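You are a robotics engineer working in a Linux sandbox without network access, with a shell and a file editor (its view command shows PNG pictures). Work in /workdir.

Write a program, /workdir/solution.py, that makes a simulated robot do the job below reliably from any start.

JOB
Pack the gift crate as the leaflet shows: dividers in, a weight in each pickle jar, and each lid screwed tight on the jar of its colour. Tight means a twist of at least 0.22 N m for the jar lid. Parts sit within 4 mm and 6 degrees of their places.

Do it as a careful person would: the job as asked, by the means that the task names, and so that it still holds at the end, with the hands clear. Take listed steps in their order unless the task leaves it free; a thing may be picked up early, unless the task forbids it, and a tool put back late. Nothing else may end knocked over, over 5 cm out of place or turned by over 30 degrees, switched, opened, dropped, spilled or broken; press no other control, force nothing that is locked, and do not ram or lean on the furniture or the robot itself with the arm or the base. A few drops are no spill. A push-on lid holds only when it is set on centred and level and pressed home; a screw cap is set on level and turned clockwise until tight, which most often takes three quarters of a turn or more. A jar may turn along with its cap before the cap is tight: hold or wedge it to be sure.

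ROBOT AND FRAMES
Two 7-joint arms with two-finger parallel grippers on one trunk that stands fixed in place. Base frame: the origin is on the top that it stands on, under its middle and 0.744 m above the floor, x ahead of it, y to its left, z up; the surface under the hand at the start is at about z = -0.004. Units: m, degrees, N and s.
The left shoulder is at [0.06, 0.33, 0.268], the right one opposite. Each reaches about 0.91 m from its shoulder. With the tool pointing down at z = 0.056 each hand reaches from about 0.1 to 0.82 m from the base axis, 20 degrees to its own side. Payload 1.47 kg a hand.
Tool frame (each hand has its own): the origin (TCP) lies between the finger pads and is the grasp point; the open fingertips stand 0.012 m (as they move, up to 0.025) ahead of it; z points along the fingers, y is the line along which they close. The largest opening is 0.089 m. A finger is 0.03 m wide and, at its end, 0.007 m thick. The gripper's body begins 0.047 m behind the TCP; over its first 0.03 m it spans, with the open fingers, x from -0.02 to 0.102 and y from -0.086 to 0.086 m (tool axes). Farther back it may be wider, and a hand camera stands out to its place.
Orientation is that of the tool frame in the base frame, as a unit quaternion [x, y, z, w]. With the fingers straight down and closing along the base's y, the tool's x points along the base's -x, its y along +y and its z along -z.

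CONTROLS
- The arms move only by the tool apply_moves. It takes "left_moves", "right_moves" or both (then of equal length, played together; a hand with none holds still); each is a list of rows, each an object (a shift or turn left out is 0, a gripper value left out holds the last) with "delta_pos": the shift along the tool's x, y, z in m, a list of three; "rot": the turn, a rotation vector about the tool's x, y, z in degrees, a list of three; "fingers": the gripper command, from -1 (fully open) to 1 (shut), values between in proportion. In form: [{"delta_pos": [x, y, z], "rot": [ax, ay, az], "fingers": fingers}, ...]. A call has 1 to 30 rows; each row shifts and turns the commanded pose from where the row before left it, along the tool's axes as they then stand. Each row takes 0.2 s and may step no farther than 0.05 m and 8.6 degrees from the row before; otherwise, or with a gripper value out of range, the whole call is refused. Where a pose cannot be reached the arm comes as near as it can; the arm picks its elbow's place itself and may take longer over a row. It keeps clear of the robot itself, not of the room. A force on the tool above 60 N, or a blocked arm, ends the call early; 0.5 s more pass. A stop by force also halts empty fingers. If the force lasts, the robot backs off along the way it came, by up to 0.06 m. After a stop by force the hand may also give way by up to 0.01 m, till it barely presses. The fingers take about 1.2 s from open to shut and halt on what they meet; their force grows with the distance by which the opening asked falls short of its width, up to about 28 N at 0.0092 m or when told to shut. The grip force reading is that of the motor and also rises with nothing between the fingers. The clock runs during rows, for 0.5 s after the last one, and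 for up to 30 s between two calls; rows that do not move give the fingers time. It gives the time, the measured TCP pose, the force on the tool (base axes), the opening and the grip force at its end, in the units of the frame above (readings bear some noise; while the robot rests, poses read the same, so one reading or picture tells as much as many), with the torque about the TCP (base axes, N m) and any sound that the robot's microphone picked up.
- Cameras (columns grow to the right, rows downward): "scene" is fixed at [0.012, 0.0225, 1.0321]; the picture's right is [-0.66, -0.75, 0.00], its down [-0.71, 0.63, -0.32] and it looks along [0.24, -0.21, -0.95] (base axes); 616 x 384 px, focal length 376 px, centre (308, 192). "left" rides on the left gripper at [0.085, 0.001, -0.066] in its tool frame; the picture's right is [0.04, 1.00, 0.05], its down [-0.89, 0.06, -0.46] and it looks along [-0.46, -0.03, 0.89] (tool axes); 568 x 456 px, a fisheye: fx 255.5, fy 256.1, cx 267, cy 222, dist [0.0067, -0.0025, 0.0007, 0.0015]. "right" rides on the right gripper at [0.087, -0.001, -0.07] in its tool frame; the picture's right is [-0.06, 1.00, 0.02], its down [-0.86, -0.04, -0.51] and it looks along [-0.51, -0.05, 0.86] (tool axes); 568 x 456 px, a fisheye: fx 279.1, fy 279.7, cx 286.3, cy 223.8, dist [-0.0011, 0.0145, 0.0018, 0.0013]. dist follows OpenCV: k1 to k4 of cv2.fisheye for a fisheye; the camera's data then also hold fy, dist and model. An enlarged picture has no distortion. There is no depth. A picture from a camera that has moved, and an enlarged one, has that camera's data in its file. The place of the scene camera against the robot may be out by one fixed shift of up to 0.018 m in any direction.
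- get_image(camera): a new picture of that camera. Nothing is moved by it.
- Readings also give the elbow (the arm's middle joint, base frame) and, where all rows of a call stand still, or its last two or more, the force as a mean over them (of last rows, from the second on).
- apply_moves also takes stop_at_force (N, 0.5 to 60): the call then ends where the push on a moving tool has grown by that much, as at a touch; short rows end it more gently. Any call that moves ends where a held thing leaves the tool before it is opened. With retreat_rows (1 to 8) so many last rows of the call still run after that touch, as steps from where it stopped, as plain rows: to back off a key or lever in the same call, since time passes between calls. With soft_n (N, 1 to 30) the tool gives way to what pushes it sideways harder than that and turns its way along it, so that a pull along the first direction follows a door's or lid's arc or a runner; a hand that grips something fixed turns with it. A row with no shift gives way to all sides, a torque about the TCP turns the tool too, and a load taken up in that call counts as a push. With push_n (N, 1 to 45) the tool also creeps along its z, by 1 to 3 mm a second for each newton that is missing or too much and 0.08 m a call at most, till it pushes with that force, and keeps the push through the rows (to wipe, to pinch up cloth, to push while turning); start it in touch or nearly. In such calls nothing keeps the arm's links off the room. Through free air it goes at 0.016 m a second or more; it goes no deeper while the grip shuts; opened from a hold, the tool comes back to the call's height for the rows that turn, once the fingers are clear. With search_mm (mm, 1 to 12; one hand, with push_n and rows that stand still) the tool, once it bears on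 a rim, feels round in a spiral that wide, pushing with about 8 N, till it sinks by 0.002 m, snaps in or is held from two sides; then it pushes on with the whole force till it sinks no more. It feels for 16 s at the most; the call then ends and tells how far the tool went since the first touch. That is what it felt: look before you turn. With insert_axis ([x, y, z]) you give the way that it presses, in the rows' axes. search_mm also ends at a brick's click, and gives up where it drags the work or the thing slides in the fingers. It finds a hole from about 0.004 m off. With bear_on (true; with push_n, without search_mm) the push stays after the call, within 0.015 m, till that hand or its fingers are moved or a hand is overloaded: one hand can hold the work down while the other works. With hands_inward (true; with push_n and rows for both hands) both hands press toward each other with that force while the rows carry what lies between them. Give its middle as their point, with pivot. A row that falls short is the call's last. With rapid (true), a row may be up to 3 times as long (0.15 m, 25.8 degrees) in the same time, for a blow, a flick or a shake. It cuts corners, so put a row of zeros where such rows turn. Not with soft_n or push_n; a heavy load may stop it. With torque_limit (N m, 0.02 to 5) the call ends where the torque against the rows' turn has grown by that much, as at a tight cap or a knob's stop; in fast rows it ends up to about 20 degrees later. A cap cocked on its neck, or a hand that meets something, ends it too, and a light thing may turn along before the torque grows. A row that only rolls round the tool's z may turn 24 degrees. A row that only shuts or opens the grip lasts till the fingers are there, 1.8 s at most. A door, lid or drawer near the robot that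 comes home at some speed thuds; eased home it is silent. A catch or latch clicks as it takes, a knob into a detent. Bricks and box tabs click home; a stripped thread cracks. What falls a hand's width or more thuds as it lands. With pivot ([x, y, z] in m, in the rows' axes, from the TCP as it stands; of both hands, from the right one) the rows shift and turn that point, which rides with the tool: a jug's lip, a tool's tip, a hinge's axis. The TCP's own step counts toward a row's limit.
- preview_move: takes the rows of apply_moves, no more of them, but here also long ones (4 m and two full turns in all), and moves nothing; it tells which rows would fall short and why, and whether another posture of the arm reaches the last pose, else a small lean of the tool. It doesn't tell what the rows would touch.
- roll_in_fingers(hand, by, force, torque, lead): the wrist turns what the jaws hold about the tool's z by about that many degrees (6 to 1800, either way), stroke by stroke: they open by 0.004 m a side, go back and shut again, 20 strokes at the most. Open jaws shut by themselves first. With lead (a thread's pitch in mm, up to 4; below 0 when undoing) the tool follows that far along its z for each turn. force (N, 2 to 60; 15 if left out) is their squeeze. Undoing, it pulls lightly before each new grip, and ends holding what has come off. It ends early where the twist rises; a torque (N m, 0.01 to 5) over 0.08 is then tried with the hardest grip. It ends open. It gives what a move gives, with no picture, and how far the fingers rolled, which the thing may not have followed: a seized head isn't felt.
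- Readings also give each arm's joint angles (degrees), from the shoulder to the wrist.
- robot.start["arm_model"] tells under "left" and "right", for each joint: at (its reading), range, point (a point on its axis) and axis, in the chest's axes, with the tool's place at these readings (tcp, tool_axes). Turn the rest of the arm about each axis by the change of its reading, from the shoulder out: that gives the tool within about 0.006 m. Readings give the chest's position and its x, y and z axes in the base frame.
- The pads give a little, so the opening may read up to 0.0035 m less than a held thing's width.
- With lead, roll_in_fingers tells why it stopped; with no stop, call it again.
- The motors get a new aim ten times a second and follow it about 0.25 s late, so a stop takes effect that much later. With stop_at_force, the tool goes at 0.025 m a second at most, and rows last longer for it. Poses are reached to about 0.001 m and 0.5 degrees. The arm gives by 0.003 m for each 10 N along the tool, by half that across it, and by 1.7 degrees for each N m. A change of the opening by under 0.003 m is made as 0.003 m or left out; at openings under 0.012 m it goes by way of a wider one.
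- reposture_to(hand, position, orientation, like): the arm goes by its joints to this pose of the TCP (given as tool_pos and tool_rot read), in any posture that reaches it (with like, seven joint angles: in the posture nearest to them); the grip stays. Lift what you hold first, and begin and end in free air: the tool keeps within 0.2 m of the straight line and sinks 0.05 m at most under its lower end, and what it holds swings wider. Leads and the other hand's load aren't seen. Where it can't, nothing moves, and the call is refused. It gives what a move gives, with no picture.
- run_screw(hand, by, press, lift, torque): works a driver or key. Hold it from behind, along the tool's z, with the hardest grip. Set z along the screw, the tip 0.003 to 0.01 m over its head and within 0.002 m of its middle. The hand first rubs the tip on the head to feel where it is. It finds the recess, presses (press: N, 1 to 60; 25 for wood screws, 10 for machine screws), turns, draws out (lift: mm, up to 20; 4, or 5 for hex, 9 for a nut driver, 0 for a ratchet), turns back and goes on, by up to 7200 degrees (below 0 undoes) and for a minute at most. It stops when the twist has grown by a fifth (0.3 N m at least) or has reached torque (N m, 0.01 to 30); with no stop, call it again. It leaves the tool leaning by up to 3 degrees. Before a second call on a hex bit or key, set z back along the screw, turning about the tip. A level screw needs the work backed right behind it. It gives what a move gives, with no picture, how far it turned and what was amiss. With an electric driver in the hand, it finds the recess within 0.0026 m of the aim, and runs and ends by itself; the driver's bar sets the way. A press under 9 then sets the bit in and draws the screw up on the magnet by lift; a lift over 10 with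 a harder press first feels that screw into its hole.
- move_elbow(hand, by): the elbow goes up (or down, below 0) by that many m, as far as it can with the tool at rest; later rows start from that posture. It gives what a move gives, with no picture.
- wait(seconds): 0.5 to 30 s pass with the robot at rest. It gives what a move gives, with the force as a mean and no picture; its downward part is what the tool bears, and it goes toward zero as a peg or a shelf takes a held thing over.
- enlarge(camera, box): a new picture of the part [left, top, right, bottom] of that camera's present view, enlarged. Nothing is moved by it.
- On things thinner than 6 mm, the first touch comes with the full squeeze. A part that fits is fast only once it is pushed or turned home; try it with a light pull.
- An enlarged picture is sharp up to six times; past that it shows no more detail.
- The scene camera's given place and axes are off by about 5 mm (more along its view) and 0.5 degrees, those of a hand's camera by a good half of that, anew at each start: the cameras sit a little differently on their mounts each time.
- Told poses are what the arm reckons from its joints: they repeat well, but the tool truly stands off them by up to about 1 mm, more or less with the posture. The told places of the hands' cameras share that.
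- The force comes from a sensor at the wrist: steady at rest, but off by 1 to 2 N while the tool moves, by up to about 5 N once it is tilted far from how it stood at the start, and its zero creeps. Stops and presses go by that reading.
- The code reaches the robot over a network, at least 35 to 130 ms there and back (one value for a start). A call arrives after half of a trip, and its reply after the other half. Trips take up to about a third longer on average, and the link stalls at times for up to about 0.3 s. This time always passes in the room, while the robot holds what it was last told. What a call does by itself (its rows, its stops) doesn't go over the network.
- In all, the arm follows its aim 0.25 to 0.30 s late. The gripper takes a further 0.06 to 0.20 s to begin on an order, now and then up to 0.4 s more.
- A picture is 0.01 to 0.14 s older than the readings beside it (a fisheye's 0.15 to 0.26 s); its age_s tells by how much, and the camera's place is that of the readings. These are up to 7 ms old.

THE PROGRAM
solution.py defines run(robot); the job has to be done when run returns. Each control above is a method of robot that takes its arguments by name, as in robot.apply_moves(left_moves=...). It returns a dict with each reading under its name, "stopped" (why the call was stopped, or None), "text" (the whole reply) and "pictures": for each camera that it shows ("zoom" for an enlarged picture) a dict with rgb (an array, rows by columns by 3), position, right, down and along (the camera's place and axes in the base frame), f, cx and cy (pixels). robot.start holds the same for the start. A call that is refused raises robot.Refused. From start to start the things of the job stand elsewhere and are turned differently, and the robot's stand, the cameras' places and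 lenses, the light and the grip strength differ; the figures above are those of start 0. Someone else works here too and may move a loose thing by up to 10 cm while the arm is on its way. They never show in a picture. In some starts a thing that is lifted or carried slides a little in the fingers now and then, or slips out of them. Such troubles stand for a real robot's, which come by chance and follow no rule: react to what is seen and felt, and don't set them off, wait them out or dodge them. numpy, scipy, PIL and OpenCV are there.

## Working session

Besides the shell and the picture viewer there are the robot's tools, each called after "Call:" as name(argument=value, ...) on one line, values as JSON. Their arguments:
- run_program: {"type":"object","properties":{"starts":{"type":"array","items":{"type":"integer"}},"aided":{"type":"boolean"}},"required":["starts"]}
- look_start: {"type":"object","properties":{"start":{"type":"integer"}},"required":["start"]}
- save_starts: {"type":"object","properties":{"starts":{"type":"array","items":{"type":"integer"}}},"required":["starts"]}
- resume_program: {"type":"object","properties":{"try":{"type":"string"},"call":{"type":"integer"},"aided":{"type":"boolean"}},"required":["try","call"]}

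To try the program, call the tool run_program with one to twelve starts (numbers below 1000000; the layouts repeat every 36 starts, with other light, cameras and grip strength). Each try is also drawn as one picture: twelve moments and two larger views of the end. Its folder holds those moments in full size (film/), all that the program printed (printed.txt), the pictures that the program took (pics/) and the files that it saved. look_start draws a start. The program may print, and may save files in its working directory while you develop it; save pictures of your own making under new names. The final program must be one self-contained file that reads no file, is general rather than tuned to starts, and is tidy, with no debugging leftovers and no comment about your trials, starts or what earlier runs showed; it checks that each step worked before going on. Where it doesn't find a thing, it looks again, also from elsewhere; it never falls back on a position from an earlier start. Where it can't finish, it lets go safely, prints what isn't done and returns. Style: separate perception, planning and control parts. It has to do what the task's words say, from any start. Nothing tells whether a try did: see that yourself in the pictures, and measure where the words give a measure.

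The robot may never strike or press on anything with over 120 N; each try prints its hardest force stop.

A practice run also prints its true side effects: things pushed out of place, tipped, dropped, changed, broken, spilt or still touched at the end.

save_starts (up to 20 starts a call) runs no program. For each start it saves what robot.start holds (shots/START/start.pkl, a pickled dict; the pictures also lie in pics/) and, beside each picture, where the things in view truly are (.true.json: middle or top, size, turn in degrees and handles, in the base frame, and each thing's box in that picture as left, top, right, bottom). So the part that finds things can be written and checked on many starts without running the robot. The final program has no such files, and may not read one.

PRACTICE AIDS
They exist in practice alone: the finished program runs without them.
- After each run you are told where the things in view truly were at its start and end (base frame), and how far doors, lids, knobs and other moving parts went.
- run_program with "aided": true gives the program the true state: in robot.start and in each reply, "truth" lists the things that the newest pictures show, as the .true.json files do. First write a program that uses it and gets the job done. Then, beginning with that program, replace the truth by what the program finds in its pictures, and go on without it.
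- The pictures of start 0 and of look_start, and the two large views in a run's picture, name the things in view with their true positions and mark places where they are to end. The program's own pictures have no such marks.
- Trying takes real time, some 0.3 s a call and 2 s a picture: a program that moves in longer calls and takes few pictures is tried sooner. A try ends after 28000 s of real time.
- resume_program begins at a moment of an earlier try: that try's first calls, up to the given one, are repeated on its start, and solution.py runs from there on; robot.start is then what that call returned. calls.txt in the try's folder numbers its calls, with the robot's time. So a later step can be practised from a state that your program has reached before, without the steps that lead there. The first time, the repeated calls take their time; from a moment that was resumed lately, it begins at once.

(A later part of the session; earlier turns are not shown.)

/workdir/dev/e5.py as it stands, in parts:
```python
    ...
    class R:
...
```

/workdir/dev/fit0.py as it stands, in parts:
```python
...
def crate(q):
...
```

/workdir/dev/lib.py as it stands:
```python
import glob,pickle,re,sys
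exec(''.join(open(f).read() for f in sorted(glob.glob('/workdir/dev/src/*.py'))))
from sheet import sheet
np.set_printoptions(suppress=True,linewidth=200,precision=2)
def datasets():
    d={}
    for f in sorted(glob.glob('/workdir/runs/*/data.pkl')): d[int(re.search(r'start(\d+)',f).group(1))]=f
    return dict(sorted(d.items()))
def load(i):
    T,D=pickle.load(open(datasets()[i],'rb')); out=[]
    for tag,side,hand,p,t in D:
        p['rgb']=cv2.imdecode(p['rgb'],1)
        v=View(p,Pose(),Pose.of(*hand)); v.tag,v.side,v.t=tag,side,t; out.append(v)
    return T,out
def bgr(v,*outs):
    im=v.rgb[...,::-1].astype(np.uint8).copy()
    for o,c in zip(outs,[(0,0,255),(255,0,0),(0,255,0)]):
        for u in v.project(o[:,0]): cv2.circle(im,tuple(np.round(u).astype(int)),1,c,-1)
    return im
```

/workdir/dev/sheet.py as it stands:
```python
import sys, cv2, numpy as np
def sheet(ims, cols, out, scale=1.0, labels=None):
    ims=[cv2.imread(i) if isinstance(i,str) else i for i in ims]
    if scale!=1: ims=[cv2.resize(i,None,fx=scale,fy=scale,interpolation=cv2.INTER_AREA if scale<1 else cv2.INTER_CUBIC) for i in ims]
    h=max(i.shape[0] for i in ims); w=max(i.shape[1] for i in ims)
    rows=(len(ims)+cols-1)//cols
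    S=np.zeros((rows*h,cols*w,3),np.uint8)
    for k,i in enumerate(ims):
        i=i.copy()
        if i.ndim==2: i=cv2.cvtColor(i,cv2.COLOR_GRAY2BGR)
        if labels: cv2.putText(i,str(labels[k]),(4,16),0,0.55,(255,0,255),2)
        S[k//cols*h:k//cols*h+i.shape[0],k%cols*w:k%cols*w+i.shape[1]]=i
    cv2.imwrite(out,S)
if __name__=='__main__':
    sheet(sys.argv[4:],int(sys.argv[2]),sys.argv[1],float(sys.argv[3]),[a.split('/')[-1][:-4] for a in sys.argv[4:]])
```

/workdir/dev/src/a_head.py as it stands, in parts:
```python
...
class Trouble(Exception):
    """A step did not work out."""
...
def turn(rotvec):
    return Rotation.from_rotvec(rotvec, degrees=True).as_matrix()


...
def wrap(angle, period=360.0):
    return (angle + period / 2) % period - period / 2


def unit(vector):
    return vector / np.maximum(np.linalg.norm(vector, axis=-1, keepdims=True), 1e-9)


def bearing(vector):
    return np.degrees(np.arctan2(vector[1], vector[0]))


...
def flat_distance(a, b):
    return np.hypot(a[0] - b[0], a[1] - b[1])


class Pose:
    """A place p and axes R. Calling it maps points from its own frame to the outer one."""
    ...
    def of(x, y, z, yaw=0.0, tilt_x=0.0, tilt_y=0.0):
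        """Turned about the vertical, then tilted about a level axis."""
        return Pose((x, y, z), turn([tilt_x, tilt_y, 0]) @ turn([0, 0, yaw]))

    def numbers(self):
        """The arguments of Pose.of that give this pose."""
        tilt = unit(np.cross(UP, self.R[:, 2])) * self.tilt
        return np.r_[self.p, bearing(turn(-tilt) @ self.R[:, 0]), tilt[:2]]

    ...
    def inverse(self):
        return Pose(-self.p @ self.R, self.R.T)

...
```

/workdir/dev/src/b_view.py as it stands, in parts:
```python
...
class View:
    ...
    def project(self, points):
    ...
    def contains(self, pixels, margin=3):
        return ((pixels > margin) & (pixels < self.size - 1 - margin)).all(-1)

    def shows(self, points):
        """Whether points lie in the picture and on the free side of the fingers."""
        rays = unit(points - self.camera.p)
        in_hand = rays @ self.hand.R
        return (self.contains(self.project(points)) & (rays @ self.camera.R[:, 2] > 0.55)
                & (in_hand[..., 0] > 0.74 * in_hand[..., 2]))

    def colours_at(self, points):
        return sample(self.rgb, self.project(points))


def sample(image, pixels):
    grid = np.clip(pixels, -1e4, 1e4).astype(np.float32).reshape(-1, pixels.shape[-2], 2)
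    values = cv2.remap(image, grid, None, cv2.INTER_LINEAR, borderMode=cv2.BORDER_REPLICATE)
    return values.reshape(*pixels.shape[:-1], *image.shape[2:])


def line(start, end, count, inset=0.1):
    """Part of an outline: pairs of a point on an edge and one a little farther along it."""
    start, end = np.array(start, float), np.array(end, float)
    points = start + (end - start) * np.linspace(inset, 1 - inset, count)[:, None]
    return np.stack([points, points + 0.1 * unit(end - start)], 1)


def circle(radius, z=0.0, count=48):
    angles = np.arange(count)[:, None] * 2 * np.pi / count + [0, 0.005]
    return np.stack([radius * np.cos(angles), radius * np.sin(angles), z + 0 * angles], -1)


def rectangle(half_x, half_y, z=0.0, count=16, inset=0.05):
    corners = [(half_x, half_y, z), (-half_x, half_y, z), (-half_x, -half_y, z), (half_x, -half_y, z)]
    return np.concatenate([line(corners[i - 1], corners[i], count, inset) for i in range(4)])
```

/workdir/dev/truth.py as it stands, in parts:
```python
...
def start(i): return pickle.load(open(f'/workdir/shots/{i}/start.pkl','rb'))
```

```bash
cd /workdir; ls dev dev/src; ls runs | tr '\n' ' '
cat > dev/src/c1_fit.py <<'E'
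# ======================================================================== perception: edges and outlines

class Plan:
    """A level grid of points, onto which pictures are mapped as if seen from straight above."""

    def __init__(self, frame, half_x, half_y, step):
        self.frame, self.step = frame, step
        xs, ys = (np.arange(-int(half / step), int(half / step) + 1) * step for half in (half_x, half_y))
        self.points = frame(np.stack([*np.meshgrid(xs, ys), np.zeros((len(ys), len(xs)))], -1))

    def edges(self, view, faint=0.02):
        """Edge directions as complex numbers of doubled angle, of size 1 at a clear edge."""
        pixels = view.project(self.points)
        shrink = self.step * view.focal[0] / abs(view.camera.p[2] - self.frame.p[2])
        tones = cv2.GaussianBlur(view.tones, (0, 0), 0.4 * shrink) if shrink > 1.5 else view.tones
        tones = cv2.GaussianBlur(sample(tones, pixels), (0, 0), 0.6)
        slope = (cv2.Sobel(tones, -1, 1, 0) + 1j * cv2.Sobel(tones, -1, 0, 1)) / 8
        doubled = (slope ** 2).sum(-1)
        return doubled / (abs(doubled) + faint ** 2) * view.shows(self.points)

    def match(self, edges, outline):
        """How well an outline (in the grid's axes) lies along the edges when set on each grid point."""
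        cells = np.round(outline[:, 0, :2] / self.step).astype(int)
        along = unit(outline[:, 1, :2] - outline[:, 0, :2])
        half = abs(cells).max()
        kernel = np.zeros((2 * half + 1, 2 * half + 1), np.complex64)
        np.add.at(kernel, (cells[:, 1] + half, cells[:, 0] + half), -(along @ [1, 1j]) ** 2 / len(cells))
        return sum(cv2.filter2D(part(edges).astype(np.float32), -1, part(kernel).copy(),
                                borderType=cv2.BORDER_CONSTANT) for part in (np.real, np.imag))

    def best(self, scores):
        index = np.unravel_index(np.argmax(scores), scores.shape)
        return scores[index], self.points[index]

    def peaks(self, scores, floor, spacing):
        """The places of local maxima, best first."""
        chosen = (scores == maximum_filter(scores, int(2 * spacing / self.step))) & (scores > floor)
        return list(self.points[chosen][np.argsort(-scores[chosen])])


@dataclass
class Edges:
    """For each point of an outline, the picture's edge nearest to it."""
    pixels: np.ndarray
    normals: np.ndarray   # scaled so that they turn pixels into millimetres
    weights: np.ndarray   # 1 at a clear edge
    inside: np.ndarray

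    def gaps(self, view, outline):
        return ((view.project(outline[:, 0]) - self.pixels) * self.normals).sum(1)


def nearest_edges(view, outline, reach):
    pixels = view.project(outline)
    along = unit(pixels[:, 1] - pixels[:, 0])
    normals = along[:, ::-1] * [-1, 1]
    per_mm = view.focal[0] / max(np.median((outline[:, 0] - view.camera.p) @ view.camera.R[:, 2]), 40)
    span = max(reach * per_mm, 2.0)
    step = max(0.5, span / 24)
    offsets = np.arange(-int(span / step) - 2, int(span / step) + 3) * step
    track = pixels[:, :1] + normals[:, None] * offsets[:, None]
    profile = np.mean([sample(view.tones, track + aside * along[:, None]) for aside in (-3, -1.5, 0, 1.5, 3)], 0)
    slope = np.linalg.norm(gaussian_filter1d(profile, 1.0, axis=1, order=1, mode="nearest"), axis=2) / step ** 0.5
    crest = (slope[:, 1:-1] >= slope[:, 2:]) & (slope[:, 1:-1] >= slope[:, :-2])
    rating = crest * np.sqrt(slope[:, 1:-1]) * np.exp(-(offsets[1:-1] / span) ** 2)
    rows, best = np.arange(len(outline)), np.argmax(rating, 1) + 1
    before, top, after = slope[rows, best - 1], slope[rows, best], slope[rows, best + 1]
    offset = offsets[best] + step * np.clip(0.5 * (before - after) / (before - 2 * top + after - 1e-9), -1, 1)
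    inside = view.contains(pixels[:, 0])
    weights = inside * crest.any(1) * np.clip(top / 0.02 - 0.25, 0, 1)
    return Edges(pixels[:, 0] + normals * offset[:, None], normals / per_mm, weights, inside)


@dataclass
class Fit:
    values: np.ndarray
    support: np.ndarray   # for each view, the share of the outline that lies on edges

    @property
    def pose(self):
        return Pose.of(*self.values[:6])


def fit_outline(views, outline_of, guess, spread, reaches, seen=None, tolerance=0.6):
    """Fits the values of a model to the edges in some views.

    outline_of(values, view) is the model. spread tells how far each value may be from its guess
    (0 fixes it); reaches are the distances at which edges are sought, round by round;
    seen(values, view) may tell which of the outline's points are not hidden.
    """
    guess, spread = np.array(guess, float), np.array(spread, float)
    free = np.diag(spread)[spread > 0]
    change = np.zeros(len(free))

    def edges_within(reach):
        values, found = guess + change @ free, []
        for view in views:
            edges = nearest_edges(view, outline_of(values, view), reach)
            if seen:
                edges.inside &= seen(values, view)
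                edges.weights *= edges.inside
            found.append(edges)
        return found

    def misfit(trial, found, noise):
        values = guess + trial @ free
        gaps = np.concatenate([e.gaps(v, outline_of(values, v)) for v, e in zip(views, found)]) / noise
        weights = np.concatenate([e.weights for e in found])
        return np.r_[0.5 * weights * gaps / np.sqrt(1 + gaps ** 2 / 4), trial]

    for reach in reaches:
        change = least_squares(misfit, change, args=(edges_within(reach), reach / 4), method="lm",
                               ftol=1e-3, max_nfev=8 * (len(change) + 1)).x
    values = guess + change @ free
    support = [(e.weights * (abs(e.gaps(v, outline_of(values, v))) < tolerance)).sum() / max(e.inside.sum(), 20)
               for v, e in zip(views, edges_within(3 * tolerance))]
    return Fit(values, np.array(support))


E
cat > dev/src/c2_crate.py <<'E'
# ======================================================================== perception: the crate

# The parts come in one family of sizes. These are their measures where the crate is 100 mm wide
# inside; the true inner width is measured and scales them all.
CRATE_HALF = np.array([57.9, 65.8])      # outside, across and along the long divider
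SLOT_END = np.array([54.2, 59.7])
SLOT_HALF = 2.3


def crate_outline():
    """The edges of the crate's rim at unit scale; y runs along the long divider."""
    parts = [rectangle(*CRATE_HALF, count=20)]
    for axis, side, flank in itertools.product((0, 1), (1, -1), (1, -1)):
        order = [0, 1, 2] if axis == 0 else [1, 0, 2]
        mouth = (50 * side, SLOT_HALF * flank, 0)
        parts.append(line(mouth, (50 * side, 50 * flank, 0), 12)[..., order])
        parts.append(line(mouth, (SLOT_END[axis] * side, SLOT_HALF * flank, 0), 3, 0.25)[..., order])
    return np.concatenate(parts)


CRATE_OUTLINE = crate_outline()


def spot_crate(view, middle, half, yaws, scales, step):
    """Searches a square about a point of the rim's height; gives the score, the pose and the scale."""
    plan = Plan(Pose(middle), half, half, step)
    edges = plan.edges(view)
    options = []
    for yaw, scale in itertools.product(yaws, scales):
        score, place = plan.best(plan.match(edges, Pose.of(0, 0, 0, yaw)(CRATE_OUTLINE * scale)))
        options.append((score, Pose.of(*place, yaw), scale))
    return max(options, key=lambda option: option[0])


def fit_crate_and_mount(views, crate, scale):
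    """Finds the crate's pose and scale along with the camera's true seat on the hand."""
    def outline_of(values, view):
        mount = Pose(values[7:10], turn(values[10:13]))
        as_told = view.camera * mount.inverse() * view.camera.inverse()
        return (as_told * Pose.of(*values[:6]))(CRATE_OUTLINE * values[6])

    def alone(view):
        _, pose, size = spot_crate(view, crate.p, 125, crate.yaw + np.arange(-4, 5, 2),
                                   scale * np.arange(0.92, 1.09, 0.02), 1.2)
        return fit_outline([view], outline_of, np.r_[pose.numbers(), size, np.zeros(6)],
                           [5, 5, 10, 3, 1, 1] + [0] * 7, (3, 1.5))

    singles = [(view, fit) for view in views for fit in [alone(view)] if fit.support[0] > 0.45]
    if len(singles) < len(views) - 2:
        raise Trouble("the crate does not show where it was expected")
    guess = np.r_[crate.numbers(), scale, np.zeros(6)]
    spread = np.array([20, 20, 20, 5, 0.2, 0.2, 0.1, 3, 3, 5, 0.5, 0.5, 0.5])

    def misfit(values):
        gaps = [view.project(outline_of(values, view)[::20, 0]) - view.project(outline_of(fit.values, view)[::20, 0])
                for view, fit in singles]
        return np.r_[np.ravel(gaps), (values - guess) / spread]

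    rough = least_squares(misfit, guess, x_scale=spread, loss="soft_l1").x
    fit = fit_outline([view for view, _ in singles], outline_of, rough, spread, (2, 1, 0.8))
    return fit, Pose(fit.values[7:10], turn(fit.values[10:13]))


E
cat > dev/t3.py <<'E'
from lib import *
import time
cal={}
for i in datasets():
    T,V=load(i)
    ct=[t for t in T if t['name']=='gift crate'][0]
    tr=np.r_[np.array(ct['centre'][:2])*1e3,ct['foot_top_z'][1]*1e3,ct['yaw']+90]
    for side in('left','right'):
        C=[v for v in V if v.tag=='cal' and v.side==side]
        if not C: continue
        v=min([v for v in V if v.tag=='survey' and v.side==side],key=lambda v:flat_distance(v.camera.p,tr))
        t=time.time()
        sc,P,s=spot_crate(v,(v.camera.p[0]-60,v.camera.p[1],50),280,range(-88,92,4),np.arange(1,1.2,.04),2.5)
        t1=time.time()-t
        f,m=fit_crate_and_mount(C,P,s)
        print(i,side[0],'%.2f'%sc,P.numbers()[:4]-tr,'|',f.values[:4]-tr,f.values[4:6],'%.1f'%(f.values[6]*131.6-ct['size'][0]*1e3),f.values[7:],'%.2f'%f.support.min(),'%.1f %.1f'%(t1,time.time()-t-t1))
        cal[i,side]=f.values
pickle.dump(cal,open('cal.pkl','wb'))
E
cd dev; python3 t3.py
```

```text
dev:
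base.py
e1.py
e2.py
e3.py
e4.py
e5.py
fit0.py
lib.py
sheet.py
src
t1.py
t2.py
truth.py

dev/src:
a_head.py
b_view.py
d_plan.py
e_control.py
003_start21 004_start0 005_start0 006_start0 007_start0 008_start1 008_start21 009_start0 009_start18 009_start2 009_start25 009_start26 009_start29 009_start31 009_start33 009_start34 009_start6 009_start7 009_start8 0 l 0.50 [2.  3.6 0.  2. ] | [-0.33 -0.26 -0.73 -0.03] [-0.08 -0.03] -1.0 [ 0.28 -1.28 -2.01 -0.32  0.13  0.13] 0.99 1.0 2.0
0 r 0.78 [-0.2 -1.2  0.   2. ] | [ 0.05 -0.15 -0.39 -0.43] [-0.15 -0.11] -0.8 [-0.16 -1.55  7.17 -0.   -0.38  0.37] 0.97 0.9 2.0
1 l 0.81 [-2.1 -4.9 -4.  -1. ] | [ 0.19 -0.54 -0.4   0.  ] [-0.04 -0.07] -0.6 [-1.37 -1.15  5.58 -0.04  0.02 -0.09] 0.97 0.9 2.0
1 r 0.77 [-1.3 -5.1 -4.  -1. ] | [ 0.19 -0.79 -0.14  0.19] [-0.07 -0.14] -0.5 [-3.19  0.41  1.04  0.02  0.09 -0.35] 0.95 1.0 2.0
2 l 0.73 [-1.9 -0.8 -2.  -2. ] | [-0.83  0.53 -0.95  0.61] [0.04 0.02] -0.7 [-1.54 -1.03  2.13  0.05  0.11 -0.3 ] 0.99 1.0 2.1
2 r 0.71 [-3.5  0.4 -2.   2. ] | [-0.1   0.62 -0.51  0.5 ] [ 0.12 -0.01] -0.5 [-1.04 -1.8   0.64  0.08 -0.06 -0.22] 0.98 0.9 1.9
6 l 0.74 [-3.9  3.5 -3.   1. ] | [-0.28 -0.22 -0.47 -0.24] [-0.06 -0.01] -0.3 [ 3.09 -1.63  1.26  0.08  0.34 -0.07] 0.88 0.9 1.9
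6 r 0.76 [-2.   5.7 -3.   1. ] | [ 0.13 -0.05 -2.12 -0.45] [0.04 0.06] 0.0 [ 1.98 -2.61  7.61 -0.11 -0.24  0.32] 0.97 0.9 2.0
7 l 0.79 [-0.7  3.5 -1.   0. ] | [-0.57 -0.61 -0.49 -0.41] [-0.07  0.06] 0.2 [ 4.65 -0.64 -1.5  -0.08 -0.14  0.27] 0.97 0.9 2.0
7 r 0.77 [-1.2 -0.1 -1.   0. ] | [-0.49 -0.69 -0.33 -0.11] [-0.06 -0.02] -0.1 [ 0.48 -1.84  7.67 -0.09  0.15 -0.36] 0.99 0.9 1.9
8 l 0.82 [ 0.1  3.5 -3.  -1. ] | [-0.17  0.22 -0.15 -0.45] [ 0.05 -0.05] -0.8 [ 1.82  0.43 -0.08 -0.02  0.05  0.39] 0.99 0.9 1.9
8 r 0.83 [ 0.2  4.5 -3.  -1. ] | [-0.07  0.08 -0.26 -0.64] [-0.03 -0.02] -0.5 [ 2.6   0.26 -1.75  0.01  0.07  0.1 ] 0.99 0.9 1.9
18 l 0.78 [-0.4  6.1 -3.   2. ] | [ 0.22  0.78 -1.12  0.37] [-0.1   0.03] 0.6 [ 0.01  3.18 -6.75  0.22  0.41  0.29] 0.99 0.9 2.0
18 r 0.80 [-2.8  2.1 -3.   2. ] | [-0.33  0.49 -0.26  0.75] [ 0.01 -0.09] 0.2 [ 2.13 -1.15 -5.71 -0.15 -0.04 -0.25] 0.98 0.9 2.1
21 r 0.74 [-3.1  3.5 -4.  -2. ] | [-0.31  0.88 -0.93  0.03] [ 0.01 -0.04] -0.7 [ 2.07 -0.31  0.2  -0.15  0.12 -0.04] 0.97 1.0 2.2
25 l 0.67 [-0.7 -2.9  0.   1. ] | [ 0.33 -0.37 -0.67  0.09] [ 0.03 -0.08] -0.1 [-0.62 -0.41  0.87  0.09  0.06 -0.54] 0.93 1.0 2.1
25 r 0.75 [-0.3 -2.1  0.   1. ] | [ 0.58 -0.69 -1.04 -0.12] [-0.   -0.09] 0.5 [-2.   -0.44  4.28  0.18  0.05 -0.14] 0.96 1.0 2.0
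26 l 0.82 [-2.5  0.2  1.   0. ] | [ 0.02 -0.28 -0.29  0.54] [-0.08 -0.  ] -0.6 [-0.41 -0.26 -1.94  0.27 -0.15 -0.13] 0.99 0.9 2.0
26 r 0.81 [-2.5  0.8  1.   0. ] | [ 0.02 -0.57 -0.83  0.74] [-0.1  0. ] 0.5 [-2.22 -3.32 -3.44 -0.05  0.52  0.09] 0.94 0.9 2.0
29 l 0.77 [-1.6 -1.8 -2.  -1. ] | [ 0.05 -0.44 -0.16  0.45] [ 0.06 -0.06] 0.0 [-2.24 -1.77  4.02 -0.01  0.01 -0.06] 0.94 0.9 2.1
29 r 0.75 [-1.7  0.2 -2.  -1. ] | [-0.67 -0.21 -0.45  0.08] [-0.05 -0.14] 0.2 [-1.25  0.1   1.44  0.21 -0.05  0.02] 0.99 0.9 2.1
31 l 0.78 [-2.2 -0.7 -6.   1. ] | [-0.64 -0.26 -0.48  0.11] [ 0.03 -0.07] -0.0 [-0.    3.37  2.34  0.35 -0.2   0.11] 0.99 1.0 2.0
31 r 0.76 [-1.3  2.8 -6.   1. ] | [-0.56 -0.1  -0.38  0.01] [-0.02 -0.2 ] -0.6 [ 0.02  0.02  2.62 -0.26 -0.36  0.26] 0.97 1.0 2.0
33 l 0.76 [ 1.4  2.7 -1.   1. ] | [-0.15  0.32 -0.25  0.27] [-0.05 -0.09] -0.7 [ 1.03  2.09  0.75 -0.01  0.49 -0.06] 0.98 0.9 2.0
33 r 0.77 [ 1.2  3.4 -1.   1. ] | [-0.02 -0.19 -0.68 -0.24] [ 0.   -0.06] -0.5 [ 1.64 -0.71  2.5  -0.15 -0.1   0.43] 0.99 1.0 2.0
34 l 0.53 [3.5 4.3 1.  2. ] | [-0.33 -0.4  -0.6   0.19] [-0.14  0.12] -0.1 [-0.29  2.26 -2.5   0.26 -0.13  0.07] 0.99 1.0 2.0
34 r 0.76 [-1.6  2.2  1.  -2. ] | [-0.45  0.06 -0.61  0.51] [-0.12  0.17] -0.3 [-1.85  0.1   0.89  0.22  0.5  -0.05] 0.99 0.9 2.0
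```

```bash
cd /workdir/dev; cat >> lib.py <<'E'
def loadcal(i):
    cal=pickle.load(open('/workdir/dev/cal.pkl','rb'))
    T,V=load(i)
    for v in V:
        q=cal[i,v.side]; v.camera=v.camera*Pose(q[7:10],turn(q[10:13])); v.crate=Pose.of(*q[:6]); v.scale=q[6]
    return T,V
E
cat > t4.py <<'E'
from lib import *
ims=[];lf=[]
for i in (0,29,31,25,18,7):
    T,V=loadcal(i)
    J=[v for v in V if v.t and v.t['name'].endswith('jar')]
    for a,b in list(zip(J[::2],J[1::2]))[:2]:
        t=a.t; s=a.scale
        f=fit_outline([a,b],lambda q,v:Pose(q[:3])(np.r_[circle(q[3]),circle(q[4])]),[t['centre'][0]*1e3,t['centre'][1]*1e3,t['foot_top_z'][1]*1e3-.7,18.7*s,16.6*s],[3,3,3,1,1],(1.5,1,.6))
        print(i,t['name'][:5],f.values[2]-t['foot_top_z'][1]*1e3,f.values[3:]/s,f.support,t['size'][0]/s*500,t['size'][2],f.values[2]-a.crate.p[2])
        yaw=bearing(b.camera.p-f.values[:3]); yaw+=wrap(t['yaw']-yaw,90)
        P=Pose.of(*f.values[:3],yaw); h=t['size'][2]*1e3
        yy,zz=np.meshgrid(np.arange(-30,30,.2)*s,-np.arange(0,105,.25)*h/100)
        im=b.colours_at(P(np.stack([yy*0+23*s,yy,zz],-1)))[...,::-1].astype(np.uint8).copy()
        for k in range(0,420,20): im[k,::6]=(255,255,0) if k%40==0 else (0,0,0)
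        for k in range(0,300,25): im[::6,k]=(255,255,0) if k%50==0 else (0,0,0)
        xx,yy=np.meshgrid(np.arange(-30,30,.2)*s,-np.arange(-30,30,.2)*s)
        i2=a.colours_at(P(np.stack([xx,yy,xx*0-.36*h],-1)))[...,::-1].astype(np.uint8).copy()
        for k in range(0,300,50): i2[::6,k]=(255,255,0); i2[k,::6]=(255,255,0)
        if a is J[0]: ims.append(np.r_[im,i2])
    v=[v for v in V if v.tag=='leaf'][0]
    lf.append(bgr(v))
    F=v.crate*Pose.of(280,30,70,0,0,-55)
    yy,xx=np.meshgrid(-np.arange(-300,300,1.),-np.arange(-200,200,1.))
    lf[-1]=v.colours_at(F(np.stack([xx,yy,0*xx],-1)))[...,::-1].astype(np.uint8)
sheet(ims,6,'../view/a.png'); sheet(lf,3,'../view/b.png')
cv2.imwrite('../view/a.png',np.r_[cv2.imread('../view/a.png'),cv2.imread('../view/b.png')])
E
python3 t4.py
```

```text
0 mango -1.7766442272818352 [18.71 16.52] [0.82 0.97] 23.126236304647282 0.08 35.95823349937113
0 lime  -1.2659531731060838 [18.64 16.47] [0.86 0.96] 23.126236304647282 0.08 36.468924553546884
29 chill -0.11132149955376747 [18.64 16.32] [0.97 0.92] 22.977847134864895 0.086 40.04644963391651
29 garli -0.8614590015895374 [18.63 16.5 ] [0.84 0.94] 22.977847134864895 0.086 39.29631213188074
31 lime  -0.33458630019670466 [18.42 16.36] [0.93 0.88] 22.894493739044425 0.084 39.14744249015334
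31 mango 0.019837453244562653 [18.52 16.4 ] [0.96 1.  ] 22.894493739044425 0.084 39.501866243594606
25 garli -0.7152451210388904 [18.62 16.5 ] [0.9  0.91] 23.053628793064785 0.083 37.95708611272756
25 lime  -1.3388838120635995 [18.75 16.55] [0.9  0.92] 23.053628793064785 0.083 37.33344742170285
18 lime  -1.2757185146130894 [18.62 16.47] [0.84 0.96] 23.025598402164988 0.08 36.84751451042053
18 garli -0.9295907005262762 [18.57 16.51] [0.85 0.95] 23.025598402164988 0.08 37.193642324507344
7 chill -0.5756553739427943 [18.4  16.38] [0.75 0.99] 23.167324331277236 0.083 38.91662662853338
7 garli -0.5196210558133458 [18.45 16.52] [0.84 0.94] 23.167324331277236 0.083 38.97266094666283
```

View /workdir/view/a.png

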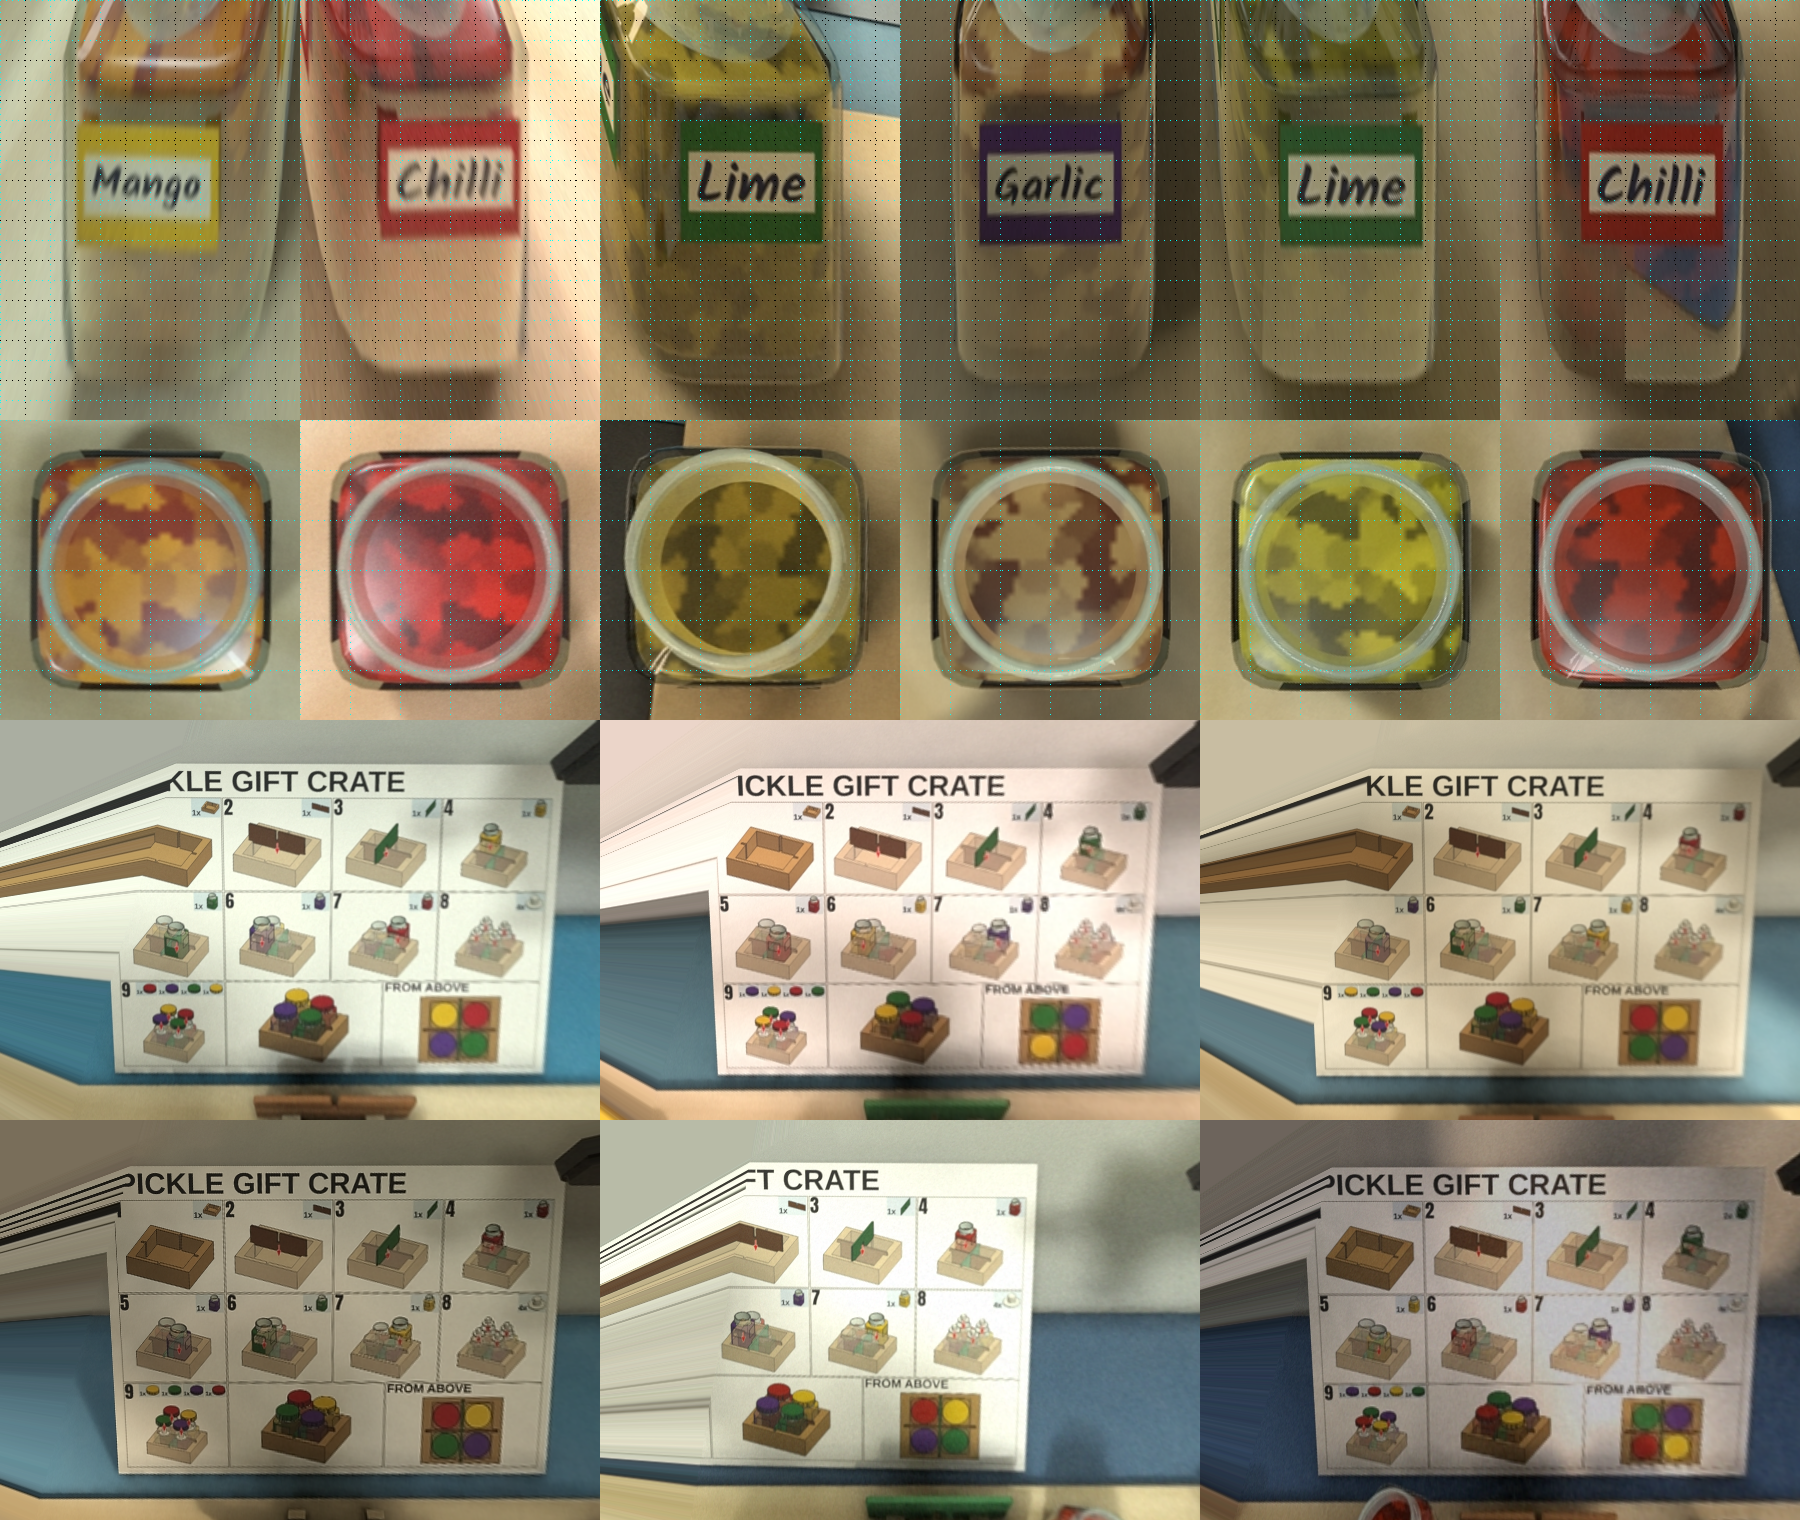

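```bash
cd /workdir/dev
cat > t5.py <<'E'
from lib import *
def hs(c):
    c=np.array(c,np.float32).reshape(1,1,3)/255; h=cv2.cvtColor(c,cv2.COLOR_RGB2HSV)[0,0]; return [wrap(h[0]-150)+150,h[1],h[2]]
R={}
for i in datasets():
    T,V=loadcal(i)
    for v in V:
        if v.tag=='survey': ts=[t for t in T if flat_distance(np.array(t['centre'])*1e3,v.camera.p)<200]
        elif v.t: ts=[v.t]
        else: continue
        k='W' if v.tag=='survey' else 'Z'
        for t in ts:
            n=t['name']; c=np.array(t['centre'])*1e3
            if 'size' not in t: continue
            c[2]+=t['size'][2]*500; P=Pose.of(*c,t['yaw'])
            if 'lid' in n or 'weight' in n:
                col=hs(np.median(v.colours_at(P(circle(11 if 'we' in n else 17)[:,0])),0))
                if 'lid' in n: n='lid'+str(np.argmin(abs(col[0]-np.array([0,50,125,270]))))
            elif 'div' in n: col=hs(np.median(v.colours_at(P(line((-50,0,-2),(50,0,-2),30)[:,0])),0))
            elif 'gift' in n:
                col=hs(np.median(v.colours_at(P(rectangle(63,57)[:,0])),0))
                R.setdefault(('board',k),[]).append(hs(np.median(v.colours_at(P(rectangle(130,110,-45)[:,0])),0)))
            elif 'jar' in n:
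                if i==0 and 'garl' in n: continue
                col=hs(np.median(v.colours_at(P(circle(11,-20)[:,0])),0))
                if v.tag=='pre':
                    yaw=bearing(v.camera.p-c); yaw+=wrap(t['yaw']-yaw,90); s=v.scale;h=t['size'][2]*1e3
                    R.setdefault((n[:5]+' label',k),[]).append(hs(np.median(v.colours_at(Pose.of(*c,yaw)(np.r_[line((23.2*s,-13,-.345*h),(23.2*s,13,-.345*h),10),line((23.2*s,-13,-.575*h),(23.2*s,13,-.575*h),10)][:,0])),0)))
            else: continue
            R.setdefault((n,k),[]).append(col)
for k in sorted(R): print(k,len(R[k]),*[np.percentile(np.array(R[k])[:,j],[0,5,50,95,100]).round(0 if j==0 else 2) for j in range(3)])
E
python3 t5.py
```

```text
('board', 'W') 42 [31. 33. 40. 51. 54.] [0.2  0.23 0.33 0.41 0.41] [0.52 0.55 0.69 0.82 0.89]
('chill label', 'Z') 14 [ 3.  3.  6. 13. 16.] [0.53 0.62 0.76 0.83 0.85] [0.32 0.36 0.41 0.61 0.63]
('chilli pickle jar', 'W') 29 [ 3.  4.  9. 15. 19.] [0.17 0.25 0.65 0.81 0.84] [0.3  0.38 0.52 0.67 0.69]
('chilli pickle jar', 'Z') 28 [-3.  1.  6. 28. 36.] [0.21 0.23 0.6  0.73 0.73] [0.37 0.39 0.53 0.67 0.7 ]
('garli label', 'Z') 13 [-23. -13. 288. 312. 313.] [0.23 0.26 0.4  0.44 0.44] [0.19 0.2  0.28 0.33 0.34]
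('garlic pickle jar', 'W') 30 [26. 29. 37. 48. 51.] [0.32 0.33 0.46 0.56 0.61] [0.43 0.46 0.62 0.77 0.89]
('garlic pickle jar', 'Z') 26 [26. 28. 37. 53. 57.] [0.22 0.27 0.44 0.55 0.57] [0.41 0.42 0.63 0.83 0.86]
('gift crate', 'W') 42 [29. 30. 36. 44. 45.] [0.34 0.37 0.46 0.53 0.55] [0.52 0.55 0.7  0.87 0.93]
('lid0', 'W') 36 [-5. -4.  4.  8. 12.] [0.3  0.54 0.75 0.87 0.92] [0.42 0.54 0.66 0.85 0.89]
('lid0', 'Z') 28 [-3. -2.  3.  7.  8.] [0.6  0.63 0.71 0.81 0.82] [0.47 0.54 0.67 0.8  0.85]
('lid1', 'W') 37 [44. 45. 49. 55. 58.] [0.53 0.56 0.77 0.87 0.89] [0.65 0.69 0.82 1.   1.  ]
('lid1', 'Z') 28 [43. 43. 47. 54. 56.] [0.42 0.51 0.74 0.85 0.87] [0.51 0.54 0.8  1.   1.  ]
('lid2', 'W') 34 [106. 108. 123. 133. 134.] [0.3  0.34 0.46 0.54 0.57] [0.31 0.35 0.45 0.62 0.76]
('lid2', 'Z') 28 [103. 106. 120. 129. 134.] [0.24 0.33 0.43 0.56 0.57] [0.28 0.33 0.41 0.66 0.69]
('lid3', 'W') 34 [254. 262. 273. 282. 288.] [0.17 0.34 0.47 0.58 0.61] [0.29 0.34 0.46 0.63 0.69]
('lid3', 'Z') 28 [252. 257. 272. 281. 283.] [0.29 0.32 0.46 0.53 0.57] [0.33 0.37 0.5  0.7  0.8 ]
('lime  label', 'Z') 14 [ 88.  92.  99. 117. 119.] [0.45 0.46 0.51 0.58 0.6 ] [0.23 0.25 0.29 0.33 0.33]
('lime pickle jar', 'W') 20 [46. 46. 57. 69. 69.] [0.21 0.23 0.58 0.71 0.76] [0.35 0.37 0.51 0.72 0.85]
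('lime pickle jar', 'Z') 28 [42. 43. 50. 64. 75.] [0.3  0.35 0.53 0.7  0.73] [0.36 0.37 0.52 0.71 0.73]
('long divider', 'W') 42 [21. 22. 28. 34. 34.] [0.42 0.45 0.52 0.6  0.6 ] [0.3  0.37 0.56 0.7  0.72]
('long divider', 'Z') 28 [22. 24. 26. 33. 34.] [0.46 0.48 0.59 0.64 0.69] [0.35 0.37 0.5  0.67 0.73]
('mango label', 'Z') 14 [37. 39. 42. 51. 51.] [0.36 0.6  0.82 0.85 0.85] [0.39 0.44 0.58 0.71 0.8 ]
('mango pickle jar', 'W') 27 [ 3. 20. 33. 39. 42.] [0.2  0.49 0.71 0.81 0.82] [0.39 0.43 0.62 0.74 0.75]
('mango pickle jar', 'Z') 28 [17. 21. 31. 43. 44.] [0.2  0.39 0.64 0.82 0.9 ] [0.36 0.44 0.56 0.74 0.86]
('pickle weight', 'W') 103 [ 11.  26.  43.  92. 240.] [0.02 0.06 0.19 0.33 0.38] [0.48 0.52 0.7  0.9  0.95]
('pickle weight', 'Z') 112 [-16.  14.  39. 161. 318.] [0.02 0.05 0.17 0.37 0.43] [0.33 0.42 0.75 0.96 1.  ]
('short divider', 'W') 42 [ 96. 100. 116. 133. 136.] [0.3  0.32 0.36 0.42 0.44] [0.22 0.29 0.46 0.55 0.62]
('short divider', 'Z') 28 [103. 105. 120. 129. 134.] [0.33 0.34 0.39 0.48 0.53] [0.25 0.33 0.44 0.53 0.59]
```

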